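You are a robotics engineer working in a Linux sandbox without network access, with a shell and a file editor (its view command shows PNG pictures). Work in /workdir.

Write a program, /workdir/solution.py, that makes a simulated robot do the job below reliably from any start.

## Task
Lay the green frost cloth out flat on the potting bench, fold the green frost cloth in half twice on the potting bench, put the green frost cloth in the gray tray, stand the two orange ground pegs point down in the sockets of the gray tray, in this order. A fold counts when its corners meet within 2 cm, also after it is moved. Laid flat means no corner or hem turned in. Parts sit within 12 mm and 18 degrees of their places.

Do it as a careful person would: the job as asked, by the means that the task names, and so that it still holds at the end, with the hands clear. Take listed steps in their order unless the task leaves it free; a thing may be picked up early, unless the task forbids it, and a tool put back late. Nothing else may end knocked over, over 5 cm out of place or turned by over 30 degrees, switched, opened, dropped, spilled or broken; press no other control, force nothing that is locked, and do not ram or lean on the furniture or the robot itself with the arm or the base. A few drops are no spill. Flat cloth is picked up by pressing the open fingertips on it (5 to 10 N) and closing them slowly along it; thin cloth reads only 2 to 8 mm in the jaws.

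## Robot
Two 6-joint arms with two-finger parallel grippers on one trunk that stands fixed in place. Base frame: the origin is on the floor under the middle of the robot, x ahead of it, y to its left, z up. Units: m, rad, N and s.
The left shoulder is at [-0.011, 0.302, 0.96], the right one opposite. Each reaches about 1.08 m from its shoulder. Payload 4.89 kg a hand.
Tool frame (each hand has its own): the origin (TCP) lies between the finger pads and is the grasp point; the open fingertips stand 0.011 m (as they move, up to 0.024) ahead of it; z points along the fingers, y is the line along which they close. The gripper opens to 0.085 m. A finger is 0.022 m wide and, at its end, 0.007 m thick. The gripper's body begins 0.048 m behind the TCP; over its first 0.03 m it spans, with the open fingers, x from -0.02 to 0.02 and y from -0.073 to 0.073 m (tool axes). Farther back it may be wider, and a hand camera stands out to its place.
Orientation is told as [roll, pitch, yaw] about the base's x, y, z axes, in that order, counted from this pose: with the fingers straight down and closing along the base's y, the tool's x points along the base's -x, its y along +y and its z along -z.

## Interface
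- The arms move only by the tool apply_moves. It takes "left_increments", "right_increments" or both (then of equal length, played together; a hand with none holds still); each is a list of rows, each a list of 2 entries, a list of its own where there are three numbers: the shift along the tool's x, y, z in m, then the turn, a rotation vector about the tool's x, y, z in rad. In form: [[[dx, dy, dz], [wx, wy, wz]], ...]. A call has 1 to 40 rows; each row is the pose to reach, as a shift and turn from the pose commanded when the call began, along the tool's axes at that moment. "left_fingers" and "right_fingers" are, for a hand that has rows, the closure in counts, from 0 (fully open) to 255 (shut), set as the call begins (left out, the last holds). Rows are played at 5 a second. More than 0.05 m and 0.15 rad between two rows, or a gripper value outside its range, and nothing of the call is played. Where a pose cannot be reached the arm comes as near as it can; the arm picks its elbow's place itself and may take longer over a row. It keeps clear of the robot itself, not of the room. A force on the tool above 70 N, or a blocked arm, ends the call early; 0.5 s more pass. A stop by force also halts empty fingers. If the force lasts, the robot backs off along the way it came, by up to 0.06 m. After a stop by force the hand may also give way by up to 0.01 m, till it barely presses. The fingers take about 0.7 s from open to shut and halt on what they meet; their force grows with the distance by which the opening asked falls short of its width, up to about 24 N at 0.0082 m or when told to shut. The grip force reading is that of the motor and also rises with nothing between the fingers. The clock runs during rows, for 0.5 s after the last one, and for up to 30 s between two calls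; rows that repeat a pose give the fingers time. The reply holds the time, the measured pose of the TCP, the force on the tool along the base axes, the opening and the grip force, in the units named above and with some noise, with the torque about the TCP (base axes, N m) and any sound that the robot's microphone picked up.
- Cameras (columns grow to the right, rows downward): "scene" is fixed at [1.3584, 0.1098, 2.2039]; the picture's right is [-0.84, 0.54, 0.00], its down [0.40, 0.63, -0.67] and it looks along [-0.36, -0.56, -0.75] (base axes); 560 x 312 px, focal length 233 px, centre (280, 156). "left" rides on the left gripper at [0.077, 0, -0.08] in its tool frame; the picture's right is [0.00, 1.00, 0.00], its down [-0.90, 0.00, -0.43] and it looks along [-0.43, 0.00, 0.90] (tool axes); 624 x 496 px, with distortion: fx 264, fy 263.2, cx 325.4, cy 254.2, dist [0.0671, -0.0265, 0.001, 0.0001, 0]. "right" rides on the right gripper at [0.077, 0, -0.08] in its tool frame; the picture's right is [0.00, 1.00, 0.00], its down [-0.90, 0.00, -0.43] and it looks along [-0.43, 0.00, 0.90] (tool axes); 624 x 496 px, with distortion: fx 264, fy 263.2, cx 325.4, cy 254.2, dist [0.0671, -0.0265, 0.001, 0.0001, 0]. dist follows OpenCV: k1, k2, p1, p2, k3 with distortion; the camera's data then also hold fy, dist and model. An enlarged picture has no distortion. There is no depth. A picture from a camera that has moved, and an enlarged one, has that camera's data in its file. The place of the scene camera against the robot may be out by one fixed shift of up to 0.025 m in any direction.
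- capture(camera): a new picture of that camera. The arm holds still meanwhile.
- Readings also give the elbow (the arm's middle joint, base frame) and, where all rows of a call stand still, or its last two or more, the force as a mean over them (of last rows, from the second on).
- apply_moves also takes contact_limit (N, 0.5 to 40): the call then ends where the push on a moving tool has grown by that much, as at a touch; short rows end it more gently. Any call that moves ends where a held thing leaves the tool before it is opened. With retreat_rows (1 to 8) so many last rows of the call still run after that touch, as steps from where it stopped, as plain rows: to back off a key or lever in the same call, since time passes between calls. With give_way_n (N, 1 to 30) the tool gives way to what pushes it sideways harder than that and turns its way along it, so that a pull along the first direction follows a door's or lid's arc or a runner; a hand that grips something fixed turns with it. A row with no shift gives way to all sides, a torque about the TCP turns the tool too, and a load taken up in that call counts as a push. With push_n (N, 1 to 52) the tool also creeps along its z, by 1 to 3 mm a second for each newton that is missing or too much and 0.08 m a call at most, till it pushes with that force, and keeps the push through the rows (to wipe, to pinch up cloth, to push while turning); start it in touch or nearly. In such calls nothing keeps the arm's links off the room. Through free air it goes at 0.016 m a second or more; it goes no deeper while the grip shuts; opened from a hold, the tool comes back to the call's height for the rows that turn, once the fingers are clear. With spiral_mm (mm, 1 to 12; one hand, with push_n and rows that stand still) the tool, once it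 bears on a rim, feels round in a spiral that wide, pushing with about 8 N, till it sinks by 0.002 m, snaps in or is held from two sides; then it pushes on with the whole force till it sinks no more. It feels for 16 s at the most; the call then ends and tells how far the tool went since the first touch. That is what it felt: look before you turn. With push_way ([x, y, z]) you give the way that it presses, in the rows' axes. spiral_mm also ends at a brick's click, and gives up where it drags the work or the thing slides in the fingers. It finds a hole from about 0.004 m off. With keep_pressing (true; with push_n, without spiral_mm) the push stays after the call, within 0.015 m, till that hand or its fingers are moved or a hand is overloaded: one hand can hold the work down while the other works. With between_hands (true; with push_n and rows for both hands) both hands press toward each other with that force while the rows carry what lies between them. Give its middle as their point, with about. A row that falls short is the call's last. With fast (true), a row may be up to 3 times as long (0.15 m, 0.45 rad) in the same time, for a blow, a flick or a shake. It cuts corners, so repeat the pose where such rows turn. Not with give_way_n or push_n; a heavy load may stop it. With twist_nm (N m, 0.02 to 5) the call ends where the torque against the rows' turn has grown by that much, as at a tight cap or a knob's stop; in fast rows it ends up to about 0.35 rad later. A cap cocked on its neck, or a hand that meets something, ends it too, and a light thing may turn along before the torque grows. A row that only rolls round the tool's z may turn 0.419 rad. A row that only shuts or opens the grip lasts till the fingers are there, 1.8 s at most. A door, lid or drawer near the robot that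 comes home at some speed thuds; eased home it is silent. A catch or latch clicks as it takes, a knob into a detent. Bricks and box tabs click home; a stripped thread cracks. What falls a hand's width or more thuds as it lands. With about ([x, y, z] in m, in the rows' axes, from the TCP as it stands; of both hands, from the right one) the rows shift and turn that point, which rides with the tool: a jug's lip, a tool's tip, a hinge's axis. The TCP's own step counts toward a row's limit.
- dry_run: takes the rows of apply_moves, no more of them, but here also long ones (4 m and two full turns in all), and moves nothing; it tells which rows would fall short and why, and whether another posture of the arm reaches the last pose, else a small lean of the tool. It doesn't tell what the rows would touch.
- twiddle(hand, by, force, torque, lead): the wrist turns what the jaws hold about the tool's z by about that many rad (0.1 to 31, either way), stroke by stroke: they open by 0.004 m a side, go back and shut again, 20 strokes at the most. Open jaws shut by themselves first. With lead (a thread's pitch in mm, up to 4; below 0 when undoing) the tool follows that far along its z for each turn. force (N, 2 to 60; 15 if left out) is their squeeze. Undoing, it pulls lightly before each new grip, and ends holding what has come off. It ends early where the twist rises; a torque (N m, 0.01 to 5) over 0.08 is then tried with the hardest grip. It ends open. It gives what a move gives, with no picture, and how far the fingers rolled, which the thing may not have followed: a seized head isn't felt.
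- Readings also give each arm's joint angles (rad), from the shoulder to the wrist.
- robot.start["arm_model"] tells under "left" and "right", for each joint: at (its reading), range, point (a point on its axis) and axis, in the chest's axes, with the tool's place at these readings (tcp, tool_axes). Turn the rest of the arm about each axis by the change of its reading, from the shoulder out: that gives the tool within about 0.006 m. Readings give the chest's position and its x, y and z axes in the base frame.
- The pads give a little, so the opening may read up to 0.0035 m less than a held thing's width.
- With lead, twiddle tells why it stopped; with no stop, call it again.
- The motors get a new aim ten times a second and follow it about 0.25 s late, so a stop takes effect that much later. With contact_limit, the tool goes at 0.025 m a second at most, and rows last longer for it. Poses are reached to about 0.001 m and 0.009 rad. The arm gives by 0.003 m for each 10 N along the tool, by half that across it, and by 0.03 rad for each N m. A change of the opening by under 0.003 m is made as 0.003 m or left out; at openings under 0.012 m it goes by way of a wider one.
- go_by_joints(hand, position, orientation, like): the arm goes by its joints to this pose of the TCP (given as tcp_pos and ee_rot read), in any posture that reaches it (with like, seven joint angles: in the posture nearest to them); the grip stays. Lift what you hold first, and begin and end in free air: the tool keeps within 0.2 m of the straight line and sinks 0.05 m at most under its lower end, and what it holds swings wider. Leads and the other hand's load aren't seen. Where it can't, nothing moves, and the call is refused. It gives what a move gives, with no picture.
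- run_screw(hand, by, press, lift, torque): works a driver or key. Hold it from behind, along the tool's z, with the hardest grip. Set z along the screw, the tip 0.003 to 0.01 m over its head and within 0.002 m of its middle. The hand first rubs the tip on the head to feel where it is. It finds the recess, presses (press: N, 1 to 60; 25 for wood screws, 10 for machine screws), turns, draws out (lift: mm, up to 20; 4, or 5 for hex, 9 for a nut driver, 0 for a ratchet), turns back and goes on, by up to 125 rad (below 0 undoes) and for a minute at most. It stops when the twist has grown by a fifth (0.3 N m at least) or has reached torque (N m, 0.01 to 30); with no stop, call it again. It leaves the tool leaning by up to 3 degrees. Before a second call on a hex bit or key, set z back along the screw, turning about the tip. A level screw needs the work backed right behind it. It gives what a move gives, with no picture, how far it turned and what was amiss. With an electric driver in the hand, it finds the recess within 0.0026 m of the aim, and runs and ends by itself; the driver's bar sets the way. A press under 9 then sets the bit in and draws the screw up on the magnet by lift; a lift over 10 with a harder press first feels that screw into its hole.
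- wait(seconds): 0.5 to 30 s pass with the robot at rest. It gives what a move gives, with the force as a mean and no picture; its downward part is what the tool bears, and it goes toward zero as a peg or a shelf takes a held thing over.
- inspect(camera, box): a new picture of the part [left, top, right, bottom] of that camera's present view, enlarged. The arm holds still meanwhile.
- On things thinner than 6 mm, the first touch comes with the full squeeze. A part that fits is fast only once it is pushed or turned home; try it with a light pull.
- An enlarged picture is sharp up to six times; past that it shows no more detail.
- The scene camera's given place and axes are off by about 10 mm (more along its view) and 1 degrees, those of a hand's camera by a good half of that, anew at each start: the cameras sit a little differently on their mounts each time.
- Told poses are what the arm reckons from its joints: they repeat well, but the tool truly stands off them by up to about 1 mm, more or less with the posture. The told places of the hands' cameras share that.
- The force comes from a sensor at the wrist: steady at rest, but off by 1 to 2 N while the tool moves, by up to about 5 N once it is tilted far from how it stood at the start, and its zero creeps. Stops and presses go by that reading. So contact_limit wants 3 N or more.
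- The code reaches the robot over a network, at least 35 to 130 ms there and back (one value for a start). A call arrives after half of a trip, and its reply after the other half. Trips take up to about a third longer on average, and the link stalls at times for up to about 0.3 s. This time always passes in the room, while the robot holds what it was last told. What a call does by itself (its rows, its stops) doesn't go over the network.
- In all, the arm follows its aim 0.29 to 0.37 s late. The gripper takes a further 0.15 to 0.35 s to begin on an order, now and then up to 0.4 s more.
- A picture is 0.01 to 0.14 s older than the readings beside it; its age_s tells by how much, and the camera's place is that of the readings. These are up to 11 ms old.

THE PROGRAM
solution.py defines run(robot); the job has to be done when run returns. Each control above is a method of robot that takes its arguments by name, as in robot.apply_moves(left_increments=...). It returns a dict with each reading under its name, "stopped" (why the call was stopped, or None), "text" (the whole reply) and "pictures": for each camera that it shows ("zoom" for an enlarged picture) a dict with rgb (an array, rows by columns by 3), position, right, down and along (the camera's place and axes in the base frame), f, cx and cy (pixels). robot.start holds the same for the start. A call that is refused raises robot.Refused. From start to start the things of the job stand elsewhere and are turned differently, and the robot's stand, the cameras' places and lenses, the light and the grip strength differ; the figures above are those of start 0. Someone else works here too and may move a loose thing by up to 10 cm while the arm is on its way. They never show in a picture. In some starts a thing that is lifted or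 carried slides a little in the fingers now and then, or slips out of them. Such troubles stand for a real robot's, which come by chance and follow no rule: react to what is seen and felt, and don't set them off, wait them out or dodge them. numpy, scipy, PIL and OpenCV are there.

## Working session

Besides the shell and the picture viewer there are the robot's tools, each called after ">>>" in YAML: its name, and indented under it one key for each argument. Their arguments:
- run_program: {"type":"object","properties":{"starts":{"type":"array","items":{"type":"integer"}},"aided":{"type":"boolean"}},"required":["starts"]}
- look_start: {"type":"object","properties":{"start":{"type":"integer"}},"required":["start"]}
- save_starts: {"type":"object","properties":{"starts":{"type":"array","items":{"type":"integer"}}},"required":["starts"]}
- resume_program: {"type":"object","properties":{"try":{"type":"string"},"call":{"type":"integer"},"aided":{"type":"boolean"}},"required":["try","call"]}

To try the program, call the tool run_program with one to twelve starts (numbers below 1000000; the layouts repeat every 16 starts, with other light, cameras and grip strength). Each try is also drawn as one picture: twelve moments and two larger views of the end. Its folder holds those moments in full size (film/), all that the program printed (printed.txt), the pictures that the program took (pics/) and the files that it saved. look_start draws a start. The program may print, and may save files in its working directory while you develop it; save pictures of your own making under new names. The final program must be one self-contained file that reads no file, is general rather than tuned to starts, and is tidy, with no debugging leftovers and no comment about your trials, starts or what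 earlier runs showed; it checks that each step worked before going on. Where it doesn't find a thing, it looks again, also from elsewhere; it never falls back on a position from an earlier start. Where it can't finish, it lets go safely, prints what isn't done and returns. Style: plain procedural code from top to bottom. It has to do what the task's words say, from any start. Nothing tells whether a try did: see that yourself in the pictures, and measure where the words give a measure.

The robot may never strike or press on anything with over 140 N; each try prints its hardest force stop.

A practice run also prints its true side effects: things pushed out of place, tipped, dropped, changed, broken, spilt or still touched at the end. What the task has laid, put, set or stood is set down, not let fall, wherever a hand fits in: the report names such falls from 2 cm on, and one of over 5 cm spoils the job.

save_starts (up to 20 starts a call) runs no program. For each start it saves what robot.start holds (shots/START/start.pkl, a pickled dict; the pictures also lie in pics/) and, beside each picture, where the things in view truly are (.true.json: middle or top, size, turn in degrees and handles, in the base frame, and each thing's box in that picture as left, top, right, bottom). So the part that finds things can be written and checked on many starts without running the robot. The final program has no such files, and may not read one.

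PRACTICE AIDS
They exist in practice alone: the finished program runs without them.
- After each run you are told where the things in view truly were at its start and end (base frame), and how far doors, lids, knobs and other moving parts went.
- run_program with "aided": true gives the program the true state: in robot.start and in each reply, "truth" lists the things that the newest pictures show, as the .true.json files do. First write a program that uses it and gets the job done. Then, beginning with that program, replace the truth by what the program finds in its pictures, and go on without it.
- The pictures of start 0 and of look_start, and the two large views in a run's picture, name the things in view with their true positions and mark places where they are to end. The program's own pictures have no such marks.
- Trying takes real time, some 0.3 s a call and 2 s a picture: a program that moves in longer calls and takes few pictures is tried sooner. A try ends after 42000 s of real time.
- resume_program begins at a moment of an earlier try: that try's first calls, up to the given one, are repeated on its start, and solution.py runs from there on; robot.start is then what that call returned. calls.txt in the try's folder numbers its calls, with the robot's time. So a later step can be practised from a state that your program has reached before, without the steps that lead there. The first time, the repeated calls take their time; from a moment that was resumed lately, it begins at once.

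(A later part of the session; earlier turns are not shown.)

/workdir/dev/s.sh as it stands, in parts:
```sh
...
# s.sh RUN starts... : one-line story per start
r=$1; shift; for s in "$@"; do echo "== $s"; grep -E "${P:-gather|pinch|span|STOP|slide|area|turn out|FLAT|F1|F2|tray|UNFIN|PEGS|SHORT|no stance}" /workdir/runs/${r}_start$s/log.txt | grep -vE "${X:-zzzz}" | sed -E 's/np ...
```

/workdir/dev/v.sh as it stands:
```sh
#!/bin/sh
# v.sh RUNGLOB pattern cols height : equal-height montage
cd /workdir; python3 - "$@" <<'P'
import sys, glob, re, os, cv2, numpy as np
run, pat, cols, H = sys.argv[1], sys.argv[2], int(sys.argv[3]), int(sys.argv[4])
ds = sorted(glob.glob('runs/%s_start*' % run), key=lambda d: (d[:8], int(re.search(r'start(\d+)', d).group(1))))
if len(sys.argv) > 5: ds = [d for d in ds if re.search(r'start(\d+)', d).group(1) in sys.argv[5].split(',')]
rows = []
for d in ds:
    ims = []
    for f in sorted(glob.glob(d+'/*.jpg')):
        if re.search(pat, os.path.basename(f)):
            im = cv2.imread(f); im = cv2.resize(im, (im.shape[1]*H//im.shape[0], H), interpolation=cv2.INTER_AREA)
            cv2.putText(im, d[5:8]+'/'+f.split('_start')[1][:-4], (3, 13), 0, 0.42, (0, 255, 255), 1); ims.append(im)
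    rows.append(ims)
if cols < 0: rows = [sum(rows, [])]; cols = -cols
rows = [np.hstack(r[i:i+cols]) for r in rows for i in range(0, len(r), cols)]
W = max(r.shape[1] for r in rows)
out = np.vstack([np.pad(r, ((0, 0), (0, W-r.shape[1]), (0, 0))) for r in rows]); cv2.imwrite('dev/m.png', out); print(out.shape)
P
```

```bash
cd /workdir; cat runs/084_start{1,11}/log.txt | grep -v "over open" | sed -E 's/np.float64//g; s/ +/ /g' | cut -c1-330
```

```text
 10 bare spot [-0.189 -0.649] r 0.32 in [0.71 0.7 ] [-0.79 0. 0.07] Czz 0.114 Czi -0.020 tipz -0.0010 [ 1. -1. 0.]
 21 43: F-1,5 d0.4,-0.2 | 39: F-4,6 d-0.8,0.1 | 35: F-3,6 d-0.2,0.3 | 31: F-5,8 d-1.1,0.5 | 27: F-4,8 d-1.2,0.7 | 23: F-5,8 d-1.3,0.8 | 20: F-5,7 d-1.2,1.0 | 15: F-5,8 d-1.0,1.0 | 11: F-5,8 d-0.8,0.9
 29 bare spot [-0.189 -0.671] r 0.33 in [ 0.71 -0.7 ] [-2.35 0. 0.07] Czz 0.131 Czi 0.181 tipz -0.0010 [-0. -0. 1.]
 40 42: F-0,5 d0.1,-0.1 | 39: F-1,7 d-0.1,0.1 | 34: F-2,9 d-0.7,0.4 | 32: F-5,10 d-2.0,0.6 | 26: F-4,10 d-0.8,0.7 | 24: F-6,12 d-2.4,0.7 | 18: F-2,10 d-0.6,1.0 | 15: F-6,11 d-2.0,0.9 | 10: F-3,11 d-0.8,0.9
 53 STOP stopped in row 1 (right hand): the force on the tool passed its limit at 70 N (the readings are from after the
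 53 slide [-0.111 -0.667] 0.0 ((0.0), (0.0)) [ 0.13 -0.124 0.145] [-3. 3. 6.] [-4. -2. 6.] [-3. 1. 8.] [-1. 0. 2.]
 62 slide [-0.111 -0.667] 3.141592653589793 ((0.0), (0.0)) [ 0.13 -0.124 0.146] [0. 0. 6.] [4. 0. 5.] [ 4. -1. 5.] [5. 0. 5.] [4. 0. 6.]
 10 bare spot [-0.209 -0.609] r 0.27 in [0.71 0.7 ] [-0.79 0. 0.07] Czz 0.108 Czi 0.108 tipz -0.0032 [ 0. -1. 1.]
 23 43: F0,6 d0.1,-0.1 | 38: F-3,8 d-0.8,0.2 | 36: F-5,9 d-0.4,0.6 | 31: F-4,9 d-0.8,1.0 | 27: F-0,11 d-0.3,1.4 | 23: F-3,13 d-0.9,1.6 | 18: F-3,11 d-0.4,1.7 | 16: F-8,15 d-1.2,1.7 | 10: F-3,12 d0.1,1.6
 31 cloth spot [-0.094 -0.518] r 0.41 in [0.04 1. ] [-0.04 0. 0.07] Czz 0.151 Czi 0.040 tipz -0.0018 [ 0. -0. 1.]
 42 STOP stopped in row 1 (right hand): the force on the tool passed its limit at 78 N (the readings are from after the
 42 43: F-0,5 d0.1,-0.1 | 38: F-3,7 d-0.4,0.3 | 33: F-3,9 d-0.3,0.7 | 30: F-3,9 d-0.3,0.9 | 26: F-0,9 d-0.0,1.1 | 21: F1,6 d0.5,1.4 | 18: F-1,20 d0.5,1.3 | 13: F-1,1 d0.7,2.8
```

```bash
cd /workdir; dev/v.sh 083 'over|hang' 14 140 7,10,9,11
```

```text
(1120, 2814, 3)
```

View /workdir/dev/m.png

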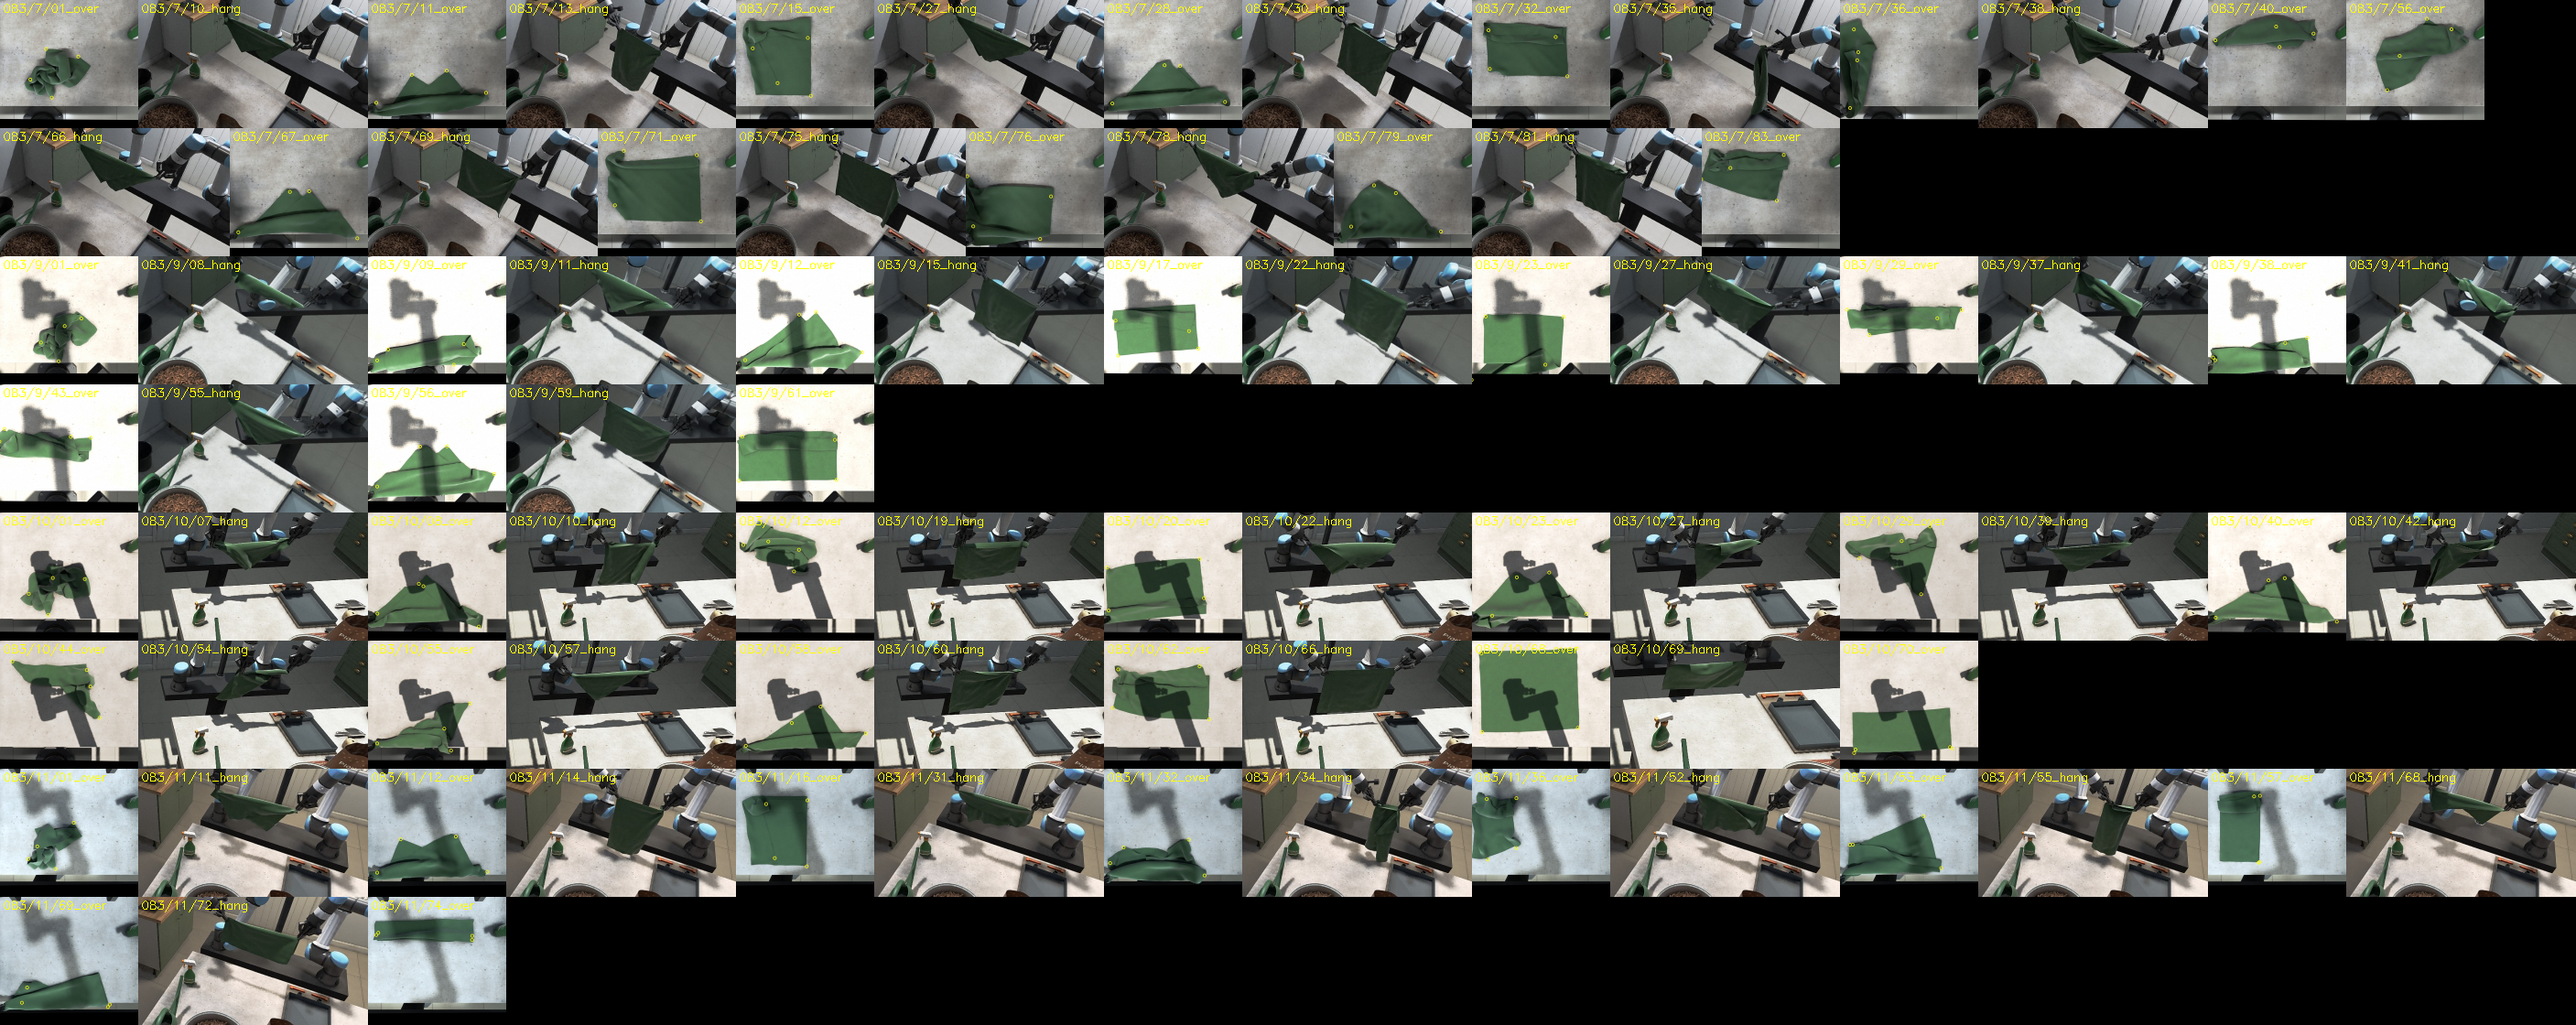

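```bash
cd /workdir; for s in 2 3 5 8 14 15; do echo -n "$s "; grep -A1 "picked span" runs/083_start$s/log.txt | tail -1 | cut -c1-120; done; python3 - <<'E'
import glob, cv2, numpy as np
rows=[[],[]]
for s in (2,3,5,8,14,15):
    d='/workdir/runs/083_start%d/'%s
    h=sorted(glob.glob(d+'*_hang.jpg'))[-1]; n=int(h.split('/')[-1].split('_')[0])
    c=d+'%02d_close.jpg'%(n-1)
    im=cv2.imread(h); H,W=im.shape[:2]
    rows[0].append(cv2.resize(im[:H*3//4, W//5:W*9//10],(300,290))); rows[1].append(cv2.resize(cv2.imread(c),(300,200)))
cv2.imwrite('/workdir/dev/m.png',np.vstack([np.hstack(r) for r in rows]))
E
```

```text
2   533 hang open 0.05 [[-200,-229,492],[-200,-247,487],[-190,-290,36],[-192,-294,45]]
3   444 hang open 0.05 [[-198,-259,42],[-177,-254,41],[-199,-236,490],[-200,-227,492]]
5   409 hang open 0.05 [[-200,-280,48],[-179,-290,43],[-200,-251,493],[-200,-232,486]]
8   314 hang open 0.05 [[-200,-239,490],[-201,-228,490],[-200,-274,40],[-189,-262,39]]
14   292 hang open 0.06 [[-200,-233,495],[-201,-226,495],[-200,-261,43],[-197,-244,41]]
15   576 hang open 0.06 [[-201,-273,39],[-181,-253,49],[-200,-238,497],[-201,-230,491]]
```

View /workdir/dev/m.png

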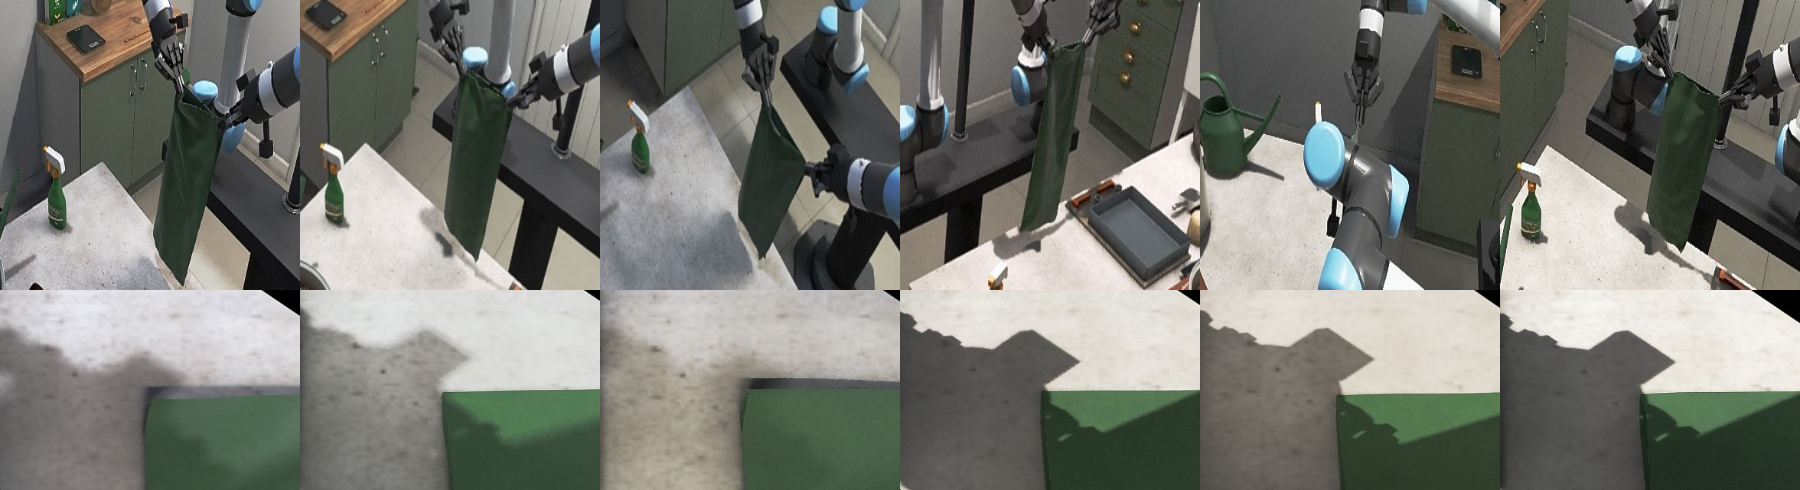

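```bash
cd /workdir; python3 - <<'E'
import cv2, numpy as np
L='7/11 7/28 7/67 9/12 9/56 10/23 10/40 11/12 0/12 5/10 15/24 14/09'.split(); ims=[]
for t in L:
    s,n=t.split('/'); im=cv2.imread('/workdir/runs/083_start%s/%s_over.jpg'%(s,n))[190:520,60:560]
    im=cv2.resize(im,(400,264),interpolation=cv2.INTER_AREA); g=im[...,1][(im[...,1].astype(int)-im[...,2])>15]; im=np.clip(im*(140/np.median(g)),0,255).astype(np.uint8)
    cv2.putText(im,t,(3,15),0,0.5,(0,0,255),1); ims.append(im)
cv2.imwrite('/workdir/dev/m.png',np.vstack([np.hstack(ims[i:i+4]) for i in (0,4,8)]))
E
```

```text
(no output)
```

View /workdir/dev/m.png

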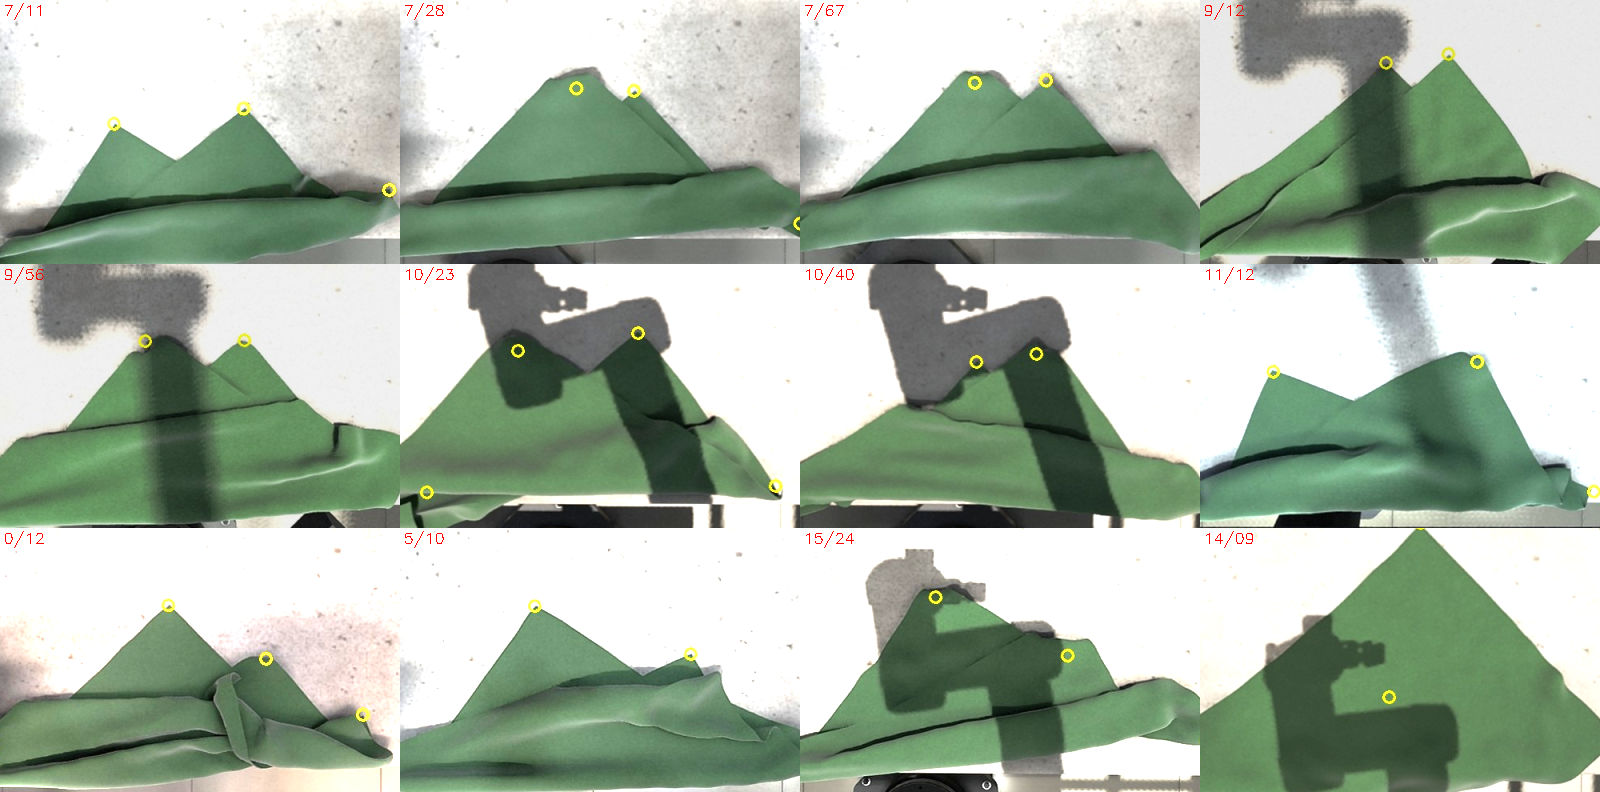

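```bash
cd /workdir; ls; ls dev; wc -l dev/core.py dev/flat.py dev/fold.py dev/pegs.py dev/main.py dev/dbg.py; cat dev/mk.sh; cat dev/main.py; cat dev/dbg.py
```

```text
__pycache__
dev
old
pics
runs
shots
solution.py
start0
cal
cal.py
core.py
dbg.py
e1.py
e10.py
e2.py
e3.py
e4.py
e5.py
e6.py
e7.py
e8.py
e9.py
ed.py
exp.txt
flat.py
flat_old.py
fold.py
fold_075.py
fold_077.py
fold_078.py
fold_1h.py
fold_dir.py
fold_old.py
fold_rev.py
geo.py
kin.py
l.sh
left.png
lib0.py
lib1.py
m.png
main.py
main_dir.py
mk.sh
mock.py
mock2.py
montage.py
pegs.py
plan.txt
right.png
s.sh
scene.png
show.py
t1.py
t10.py
t11.py
t12.py
t13.py
t2.py
t3.py
t4.py
t5.py
t6.py
t7.py
t8.py
t9.py
v.sh
x1.py
x10.py
x11.py
x12.py
x13.py
x14.py
x15.py
x16.py
x17.py
x18.py
x19.py
x2.py
x20.py
x21.py
x22.py
x23.py
x24.py
x25.py
x26.py
x27.py
x28.py
x3.py
x4.py
x5.py
x6.py
x7.py
x8.py
x9.py
  668 dev/core.py
  423 dev/flat.py
  225 dev/fold.py
  146 dev/pegs.py
   22 dev/main.py
   81 dev/dbg.py
 1565 total
#!/bin/sh
cd /workdir; cat dev/core.py dev/dbg.py $(for x in "$@"; do echo dev/$x.py; done) > solution.py; python3 -m py_compile solution.py


def oblique(hand, p, sy, tag, z=0.005, h=0.2):
    move(**{hand: [lift(hand, 0.14), eye_pose(hand, (p[0] - 0.04, p[1] + sy * 0.12, h), 0.0, -0.1)]}, step=SWIFT, fingers=0, settle=1)
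    v = zoom(hand, p[:2], 0.06, z, cell=0.0004); keep(tag, v.rgb.transpose(1, 0, 2)[::-1, ::-1].copy())
    pickle.dump(dict(rgb=v.rgb, shown=v.shown, corner=v.corner, cell=v.cell, K=ks() if D.truth else None, eye=(p[0] - 0.04, p[1] + sy * 0.12, h)), open('%02d_%s.pkl' % (D.k, tag), 'wb'))


def boxed(tag, line):
    c = four_corners(line); b = np.array([k.tip for k in c])
    note(tag, 'box', str((b * 1000).round().astype(int).tolist()).replace(' ', ''), 'sides', (np.linalg.norm(b - np.roll(b, -1, 0), axis=1) * 1000).round(), 'gaps', [round(k.gap * 1000) for k in c], 'dent %.0f' % (dent_of(line) * 1000), 'area %.3f' % (area_of(line) / SHORT / LONG))
    return b


def run(robot):
    boot(robot); D.t0 = S.now['time']; D.cap = 620; S.brink = feel_edge()
    try:
        line = lay_flat()
        boxed('FLAT', line)
        note('RESULT', first_fold(line) and second_fold() and into_tray())
    except Unfinished as e:
        note('UNFINISHED', e)


# ---- development hooks
import os, re, time, pickle
T0 = time.time(); D = SimpleNamespace(k=0, truth=None)
N = int((re.findall(r'start(\d+)', os.getcwd()) or ['7'])[-1])
np.set_printoptions(suppress=True, linewidth=200)
def note(*a):
    with open('log.txt', 'a') as f: print('%5.0f' % S.now['time'], *a, file=f)
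_act = act
def act(name, **args):
    r = _act(name, **args)
    for x in r.get('truth') or []:
        if x['name'] == 'green frost cloth': D.truth = x
    if r.get('stopped') and 'as much as was asked' not in r['stopped']: note('  STOP', r['stopped'][:110])
    D.text = r.get('text', '')
    return r
_move = move
def move(*a, **k):
    ok = _move(*a, **k)
    if not ok and not S.now['stopped']: note('  SHORT', {h: (tool(h)[0].round(2), np.array(k[h][-1])) for h in HANDS if h in k}, [l for l in D.text.split('\n') if 'row' in l or 'reach' in l][:2])
    return ok
def ks():
    return np.array([to_bench(p) for p in D.truth['own_corners']])
def truth(tag=''):
    if D.truth: note(tag, 'open', D.truth['lies_open'], str((ks()*1000).round().astype(int).tolist()).replace(' ', ''))
def keep(tag, rgb):
    D.k += 1; cv2.imwrite('%02d_%s.jpg' % (D.k, tag), rgb[..., ::-1], [cv2.IMWRITE_JPEG_QUALITY, 90])
def shown(tag, view, line=None, marks=()):
    im = view.rgb.copy(); c = lambda p: tuple(((np.array(p[:2])-view.corner)/view.cell).round().astype(int))
    if D.truth:
        for i, q in enumerate(ks()): cv2.circle(im, c(q), 7, (255, 255, 0), 2)
    for q in marks: cv2.drawMarker(im, c(q), (255, 0, 0), cv2.MARKER_CROSS, 16, 2)
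    if tag.startswith('over'): im = im[40:-40, 20:-110]; truth(tag)
    keep(tag, im.transpose(1, 0, 2)[::-1, ::-1].copy())
def scene(tag, z=0.15, half=0.42):
    c = S.robot.start['pictures'].get('scene') or S.robot.capture(camera='scene')['pictures']['scene']
    d = S.origin + S.axes @ [-0.08, -0.42, z] - c['position']; Dz = d @ c['along']
    u = c['cx'] + c['f']*(d @ c['right'])/Dz; v = c['cy'] + c['f']*(d @ c['down'])/Dz; s = c['f']*half/Dz
    keep(tag, act('inspect', camera='scene', box=[int(max(0, u-1.1*s)), int(max(0, v-s)), int(min(560, u+1.1*s)), int(min(312, v+s))])['pictures']['zoom']['rgb']); truth(tag)
def boot(robot, fresh=False):
    """survey once per start number, cached for resumed runs"""
    f = '/workdir/dev/cal/%d.pkl' % N
    if os.path.exists(f) and not fresh:
        c = pickle.load(open(f, 'rb')); S.robot = robot; S.now = robot.start if 'left_tcp_pos' in robot.start else robot.wait(seconds=0.5)
        S.lens, S.fix, S.mount = c['lens'], c['fix'], c['mount']; set_frame(c['origin'], c['yaw'])
    else:
        if 'left' not in robot.start.get('pictures', {}):
            robot.start['pictures'] = {h: robot.capture(camera=h)['pictures'][h] for h in HANDS + ('scene',)}
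        wake(robot); survey(); cache()
def cache():
    note('frame', S.origin.round(4), np.degrees(heading(S.axes[:, 0])).round(2))
    os.makedirs('/workdir/dev/cal', exist_ok=True)
    pickle.dump(dict(lens=S.lens, fix=S.fix, mount=S.mount, origin=S.origin, yaw=heading(S.axes[:, 0])), open('/workdir/dev/cal/%d.pkl' % N, 'wb'))
def exp():
    n = int(open('/workdir/dev/exp.txt').read()); open('/workdir/dev/exp.txt', 'w').write(str(n+1)); return n
def tips(hand, i=None):
    act('inspect', camera=hand, box=[255, 265, 395, 376])
    K = ks() - tool(hand)[0]; near = np.argsort(np.linalg.norm(K, axis=1))[:2]
    note(hand, 'open', S.now[hand+'_opening'], {int(i): (K[i]*1000).round().astype(int).tolist() for i in near if np.linalg.norm(K[i]) < 0.08})
def scene2(tag, p, half):
    c = S.scenecam = getattr(S, 'scenecam', None) or S.robot.start['pictures'].get('scene') or S.robot.capture(camera='scene')['pictures']['scene']
    d = S.origin + S.axes @ p - c['position']; Dz = d @ c['along']
    u = c['cx'] + c['f']*(d @ c['right'])/Dz; v = c['cy'] + c['f']*(d @ c['down'])/Dz; s = c['f']*half/Dz
    keep(tag, act('inspect', camera='scene', box=[int(max(0, u-s)), int(max(0, v-s)), int(min(560, u+s)), int(min(312, v+s))])['pictures']['zoom']['rgb']); truth(tag)
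def near(hand):
    if not D.truth: return ''
    K = np.linalg.norm(ks() - tool(hand)[0], axis=1); return 'k%d %.0f' % (K.argmin(), K.min()*1000)
def pairs(tag):
    if not D.truth: return
    K = ks(); note(tag, 'K', str((K*1000).round().astype(int).tolist()).replace(' ', ''), 'd', (np.linalg.norm(K-np.roll(K, -1, 0), axis=1)*1000).round())
def look(hand, p, half=0.06, tag='z', h=0.17, z=0.002):
    move(**{hand: [lift(hand, 0.12), eye_pose(hand, (p[0], p[1], h), 0.0, -0.2)]}, fingers=0, settle=1)
    v = zoom(hand, p[:2], half, z, cell=half / 150); shown(tag, v); return v
def spread_of(tag):
    if not D.truth: return
    K = ks(); note(tag, 'K', str((K*1000).round().astype(int).tolist()).replace(' ', ''), 'max3 %.0f max2 %.0f' % (cdist(K, K).max()*1000, cdist(K[:, :2], K[:, :2]).max()*1000))
def inhand(hand):
    if not D.truth: return ''
    p, a = tool(hand); K = (ks() - tips_of(hand)) @ a * 1000
    return ' '.join('k%d(%.0f,%.0f,%.0f)' % (i, *k) for i, k in enumerate(K) if np.linalg.norm(k) < 70)
```

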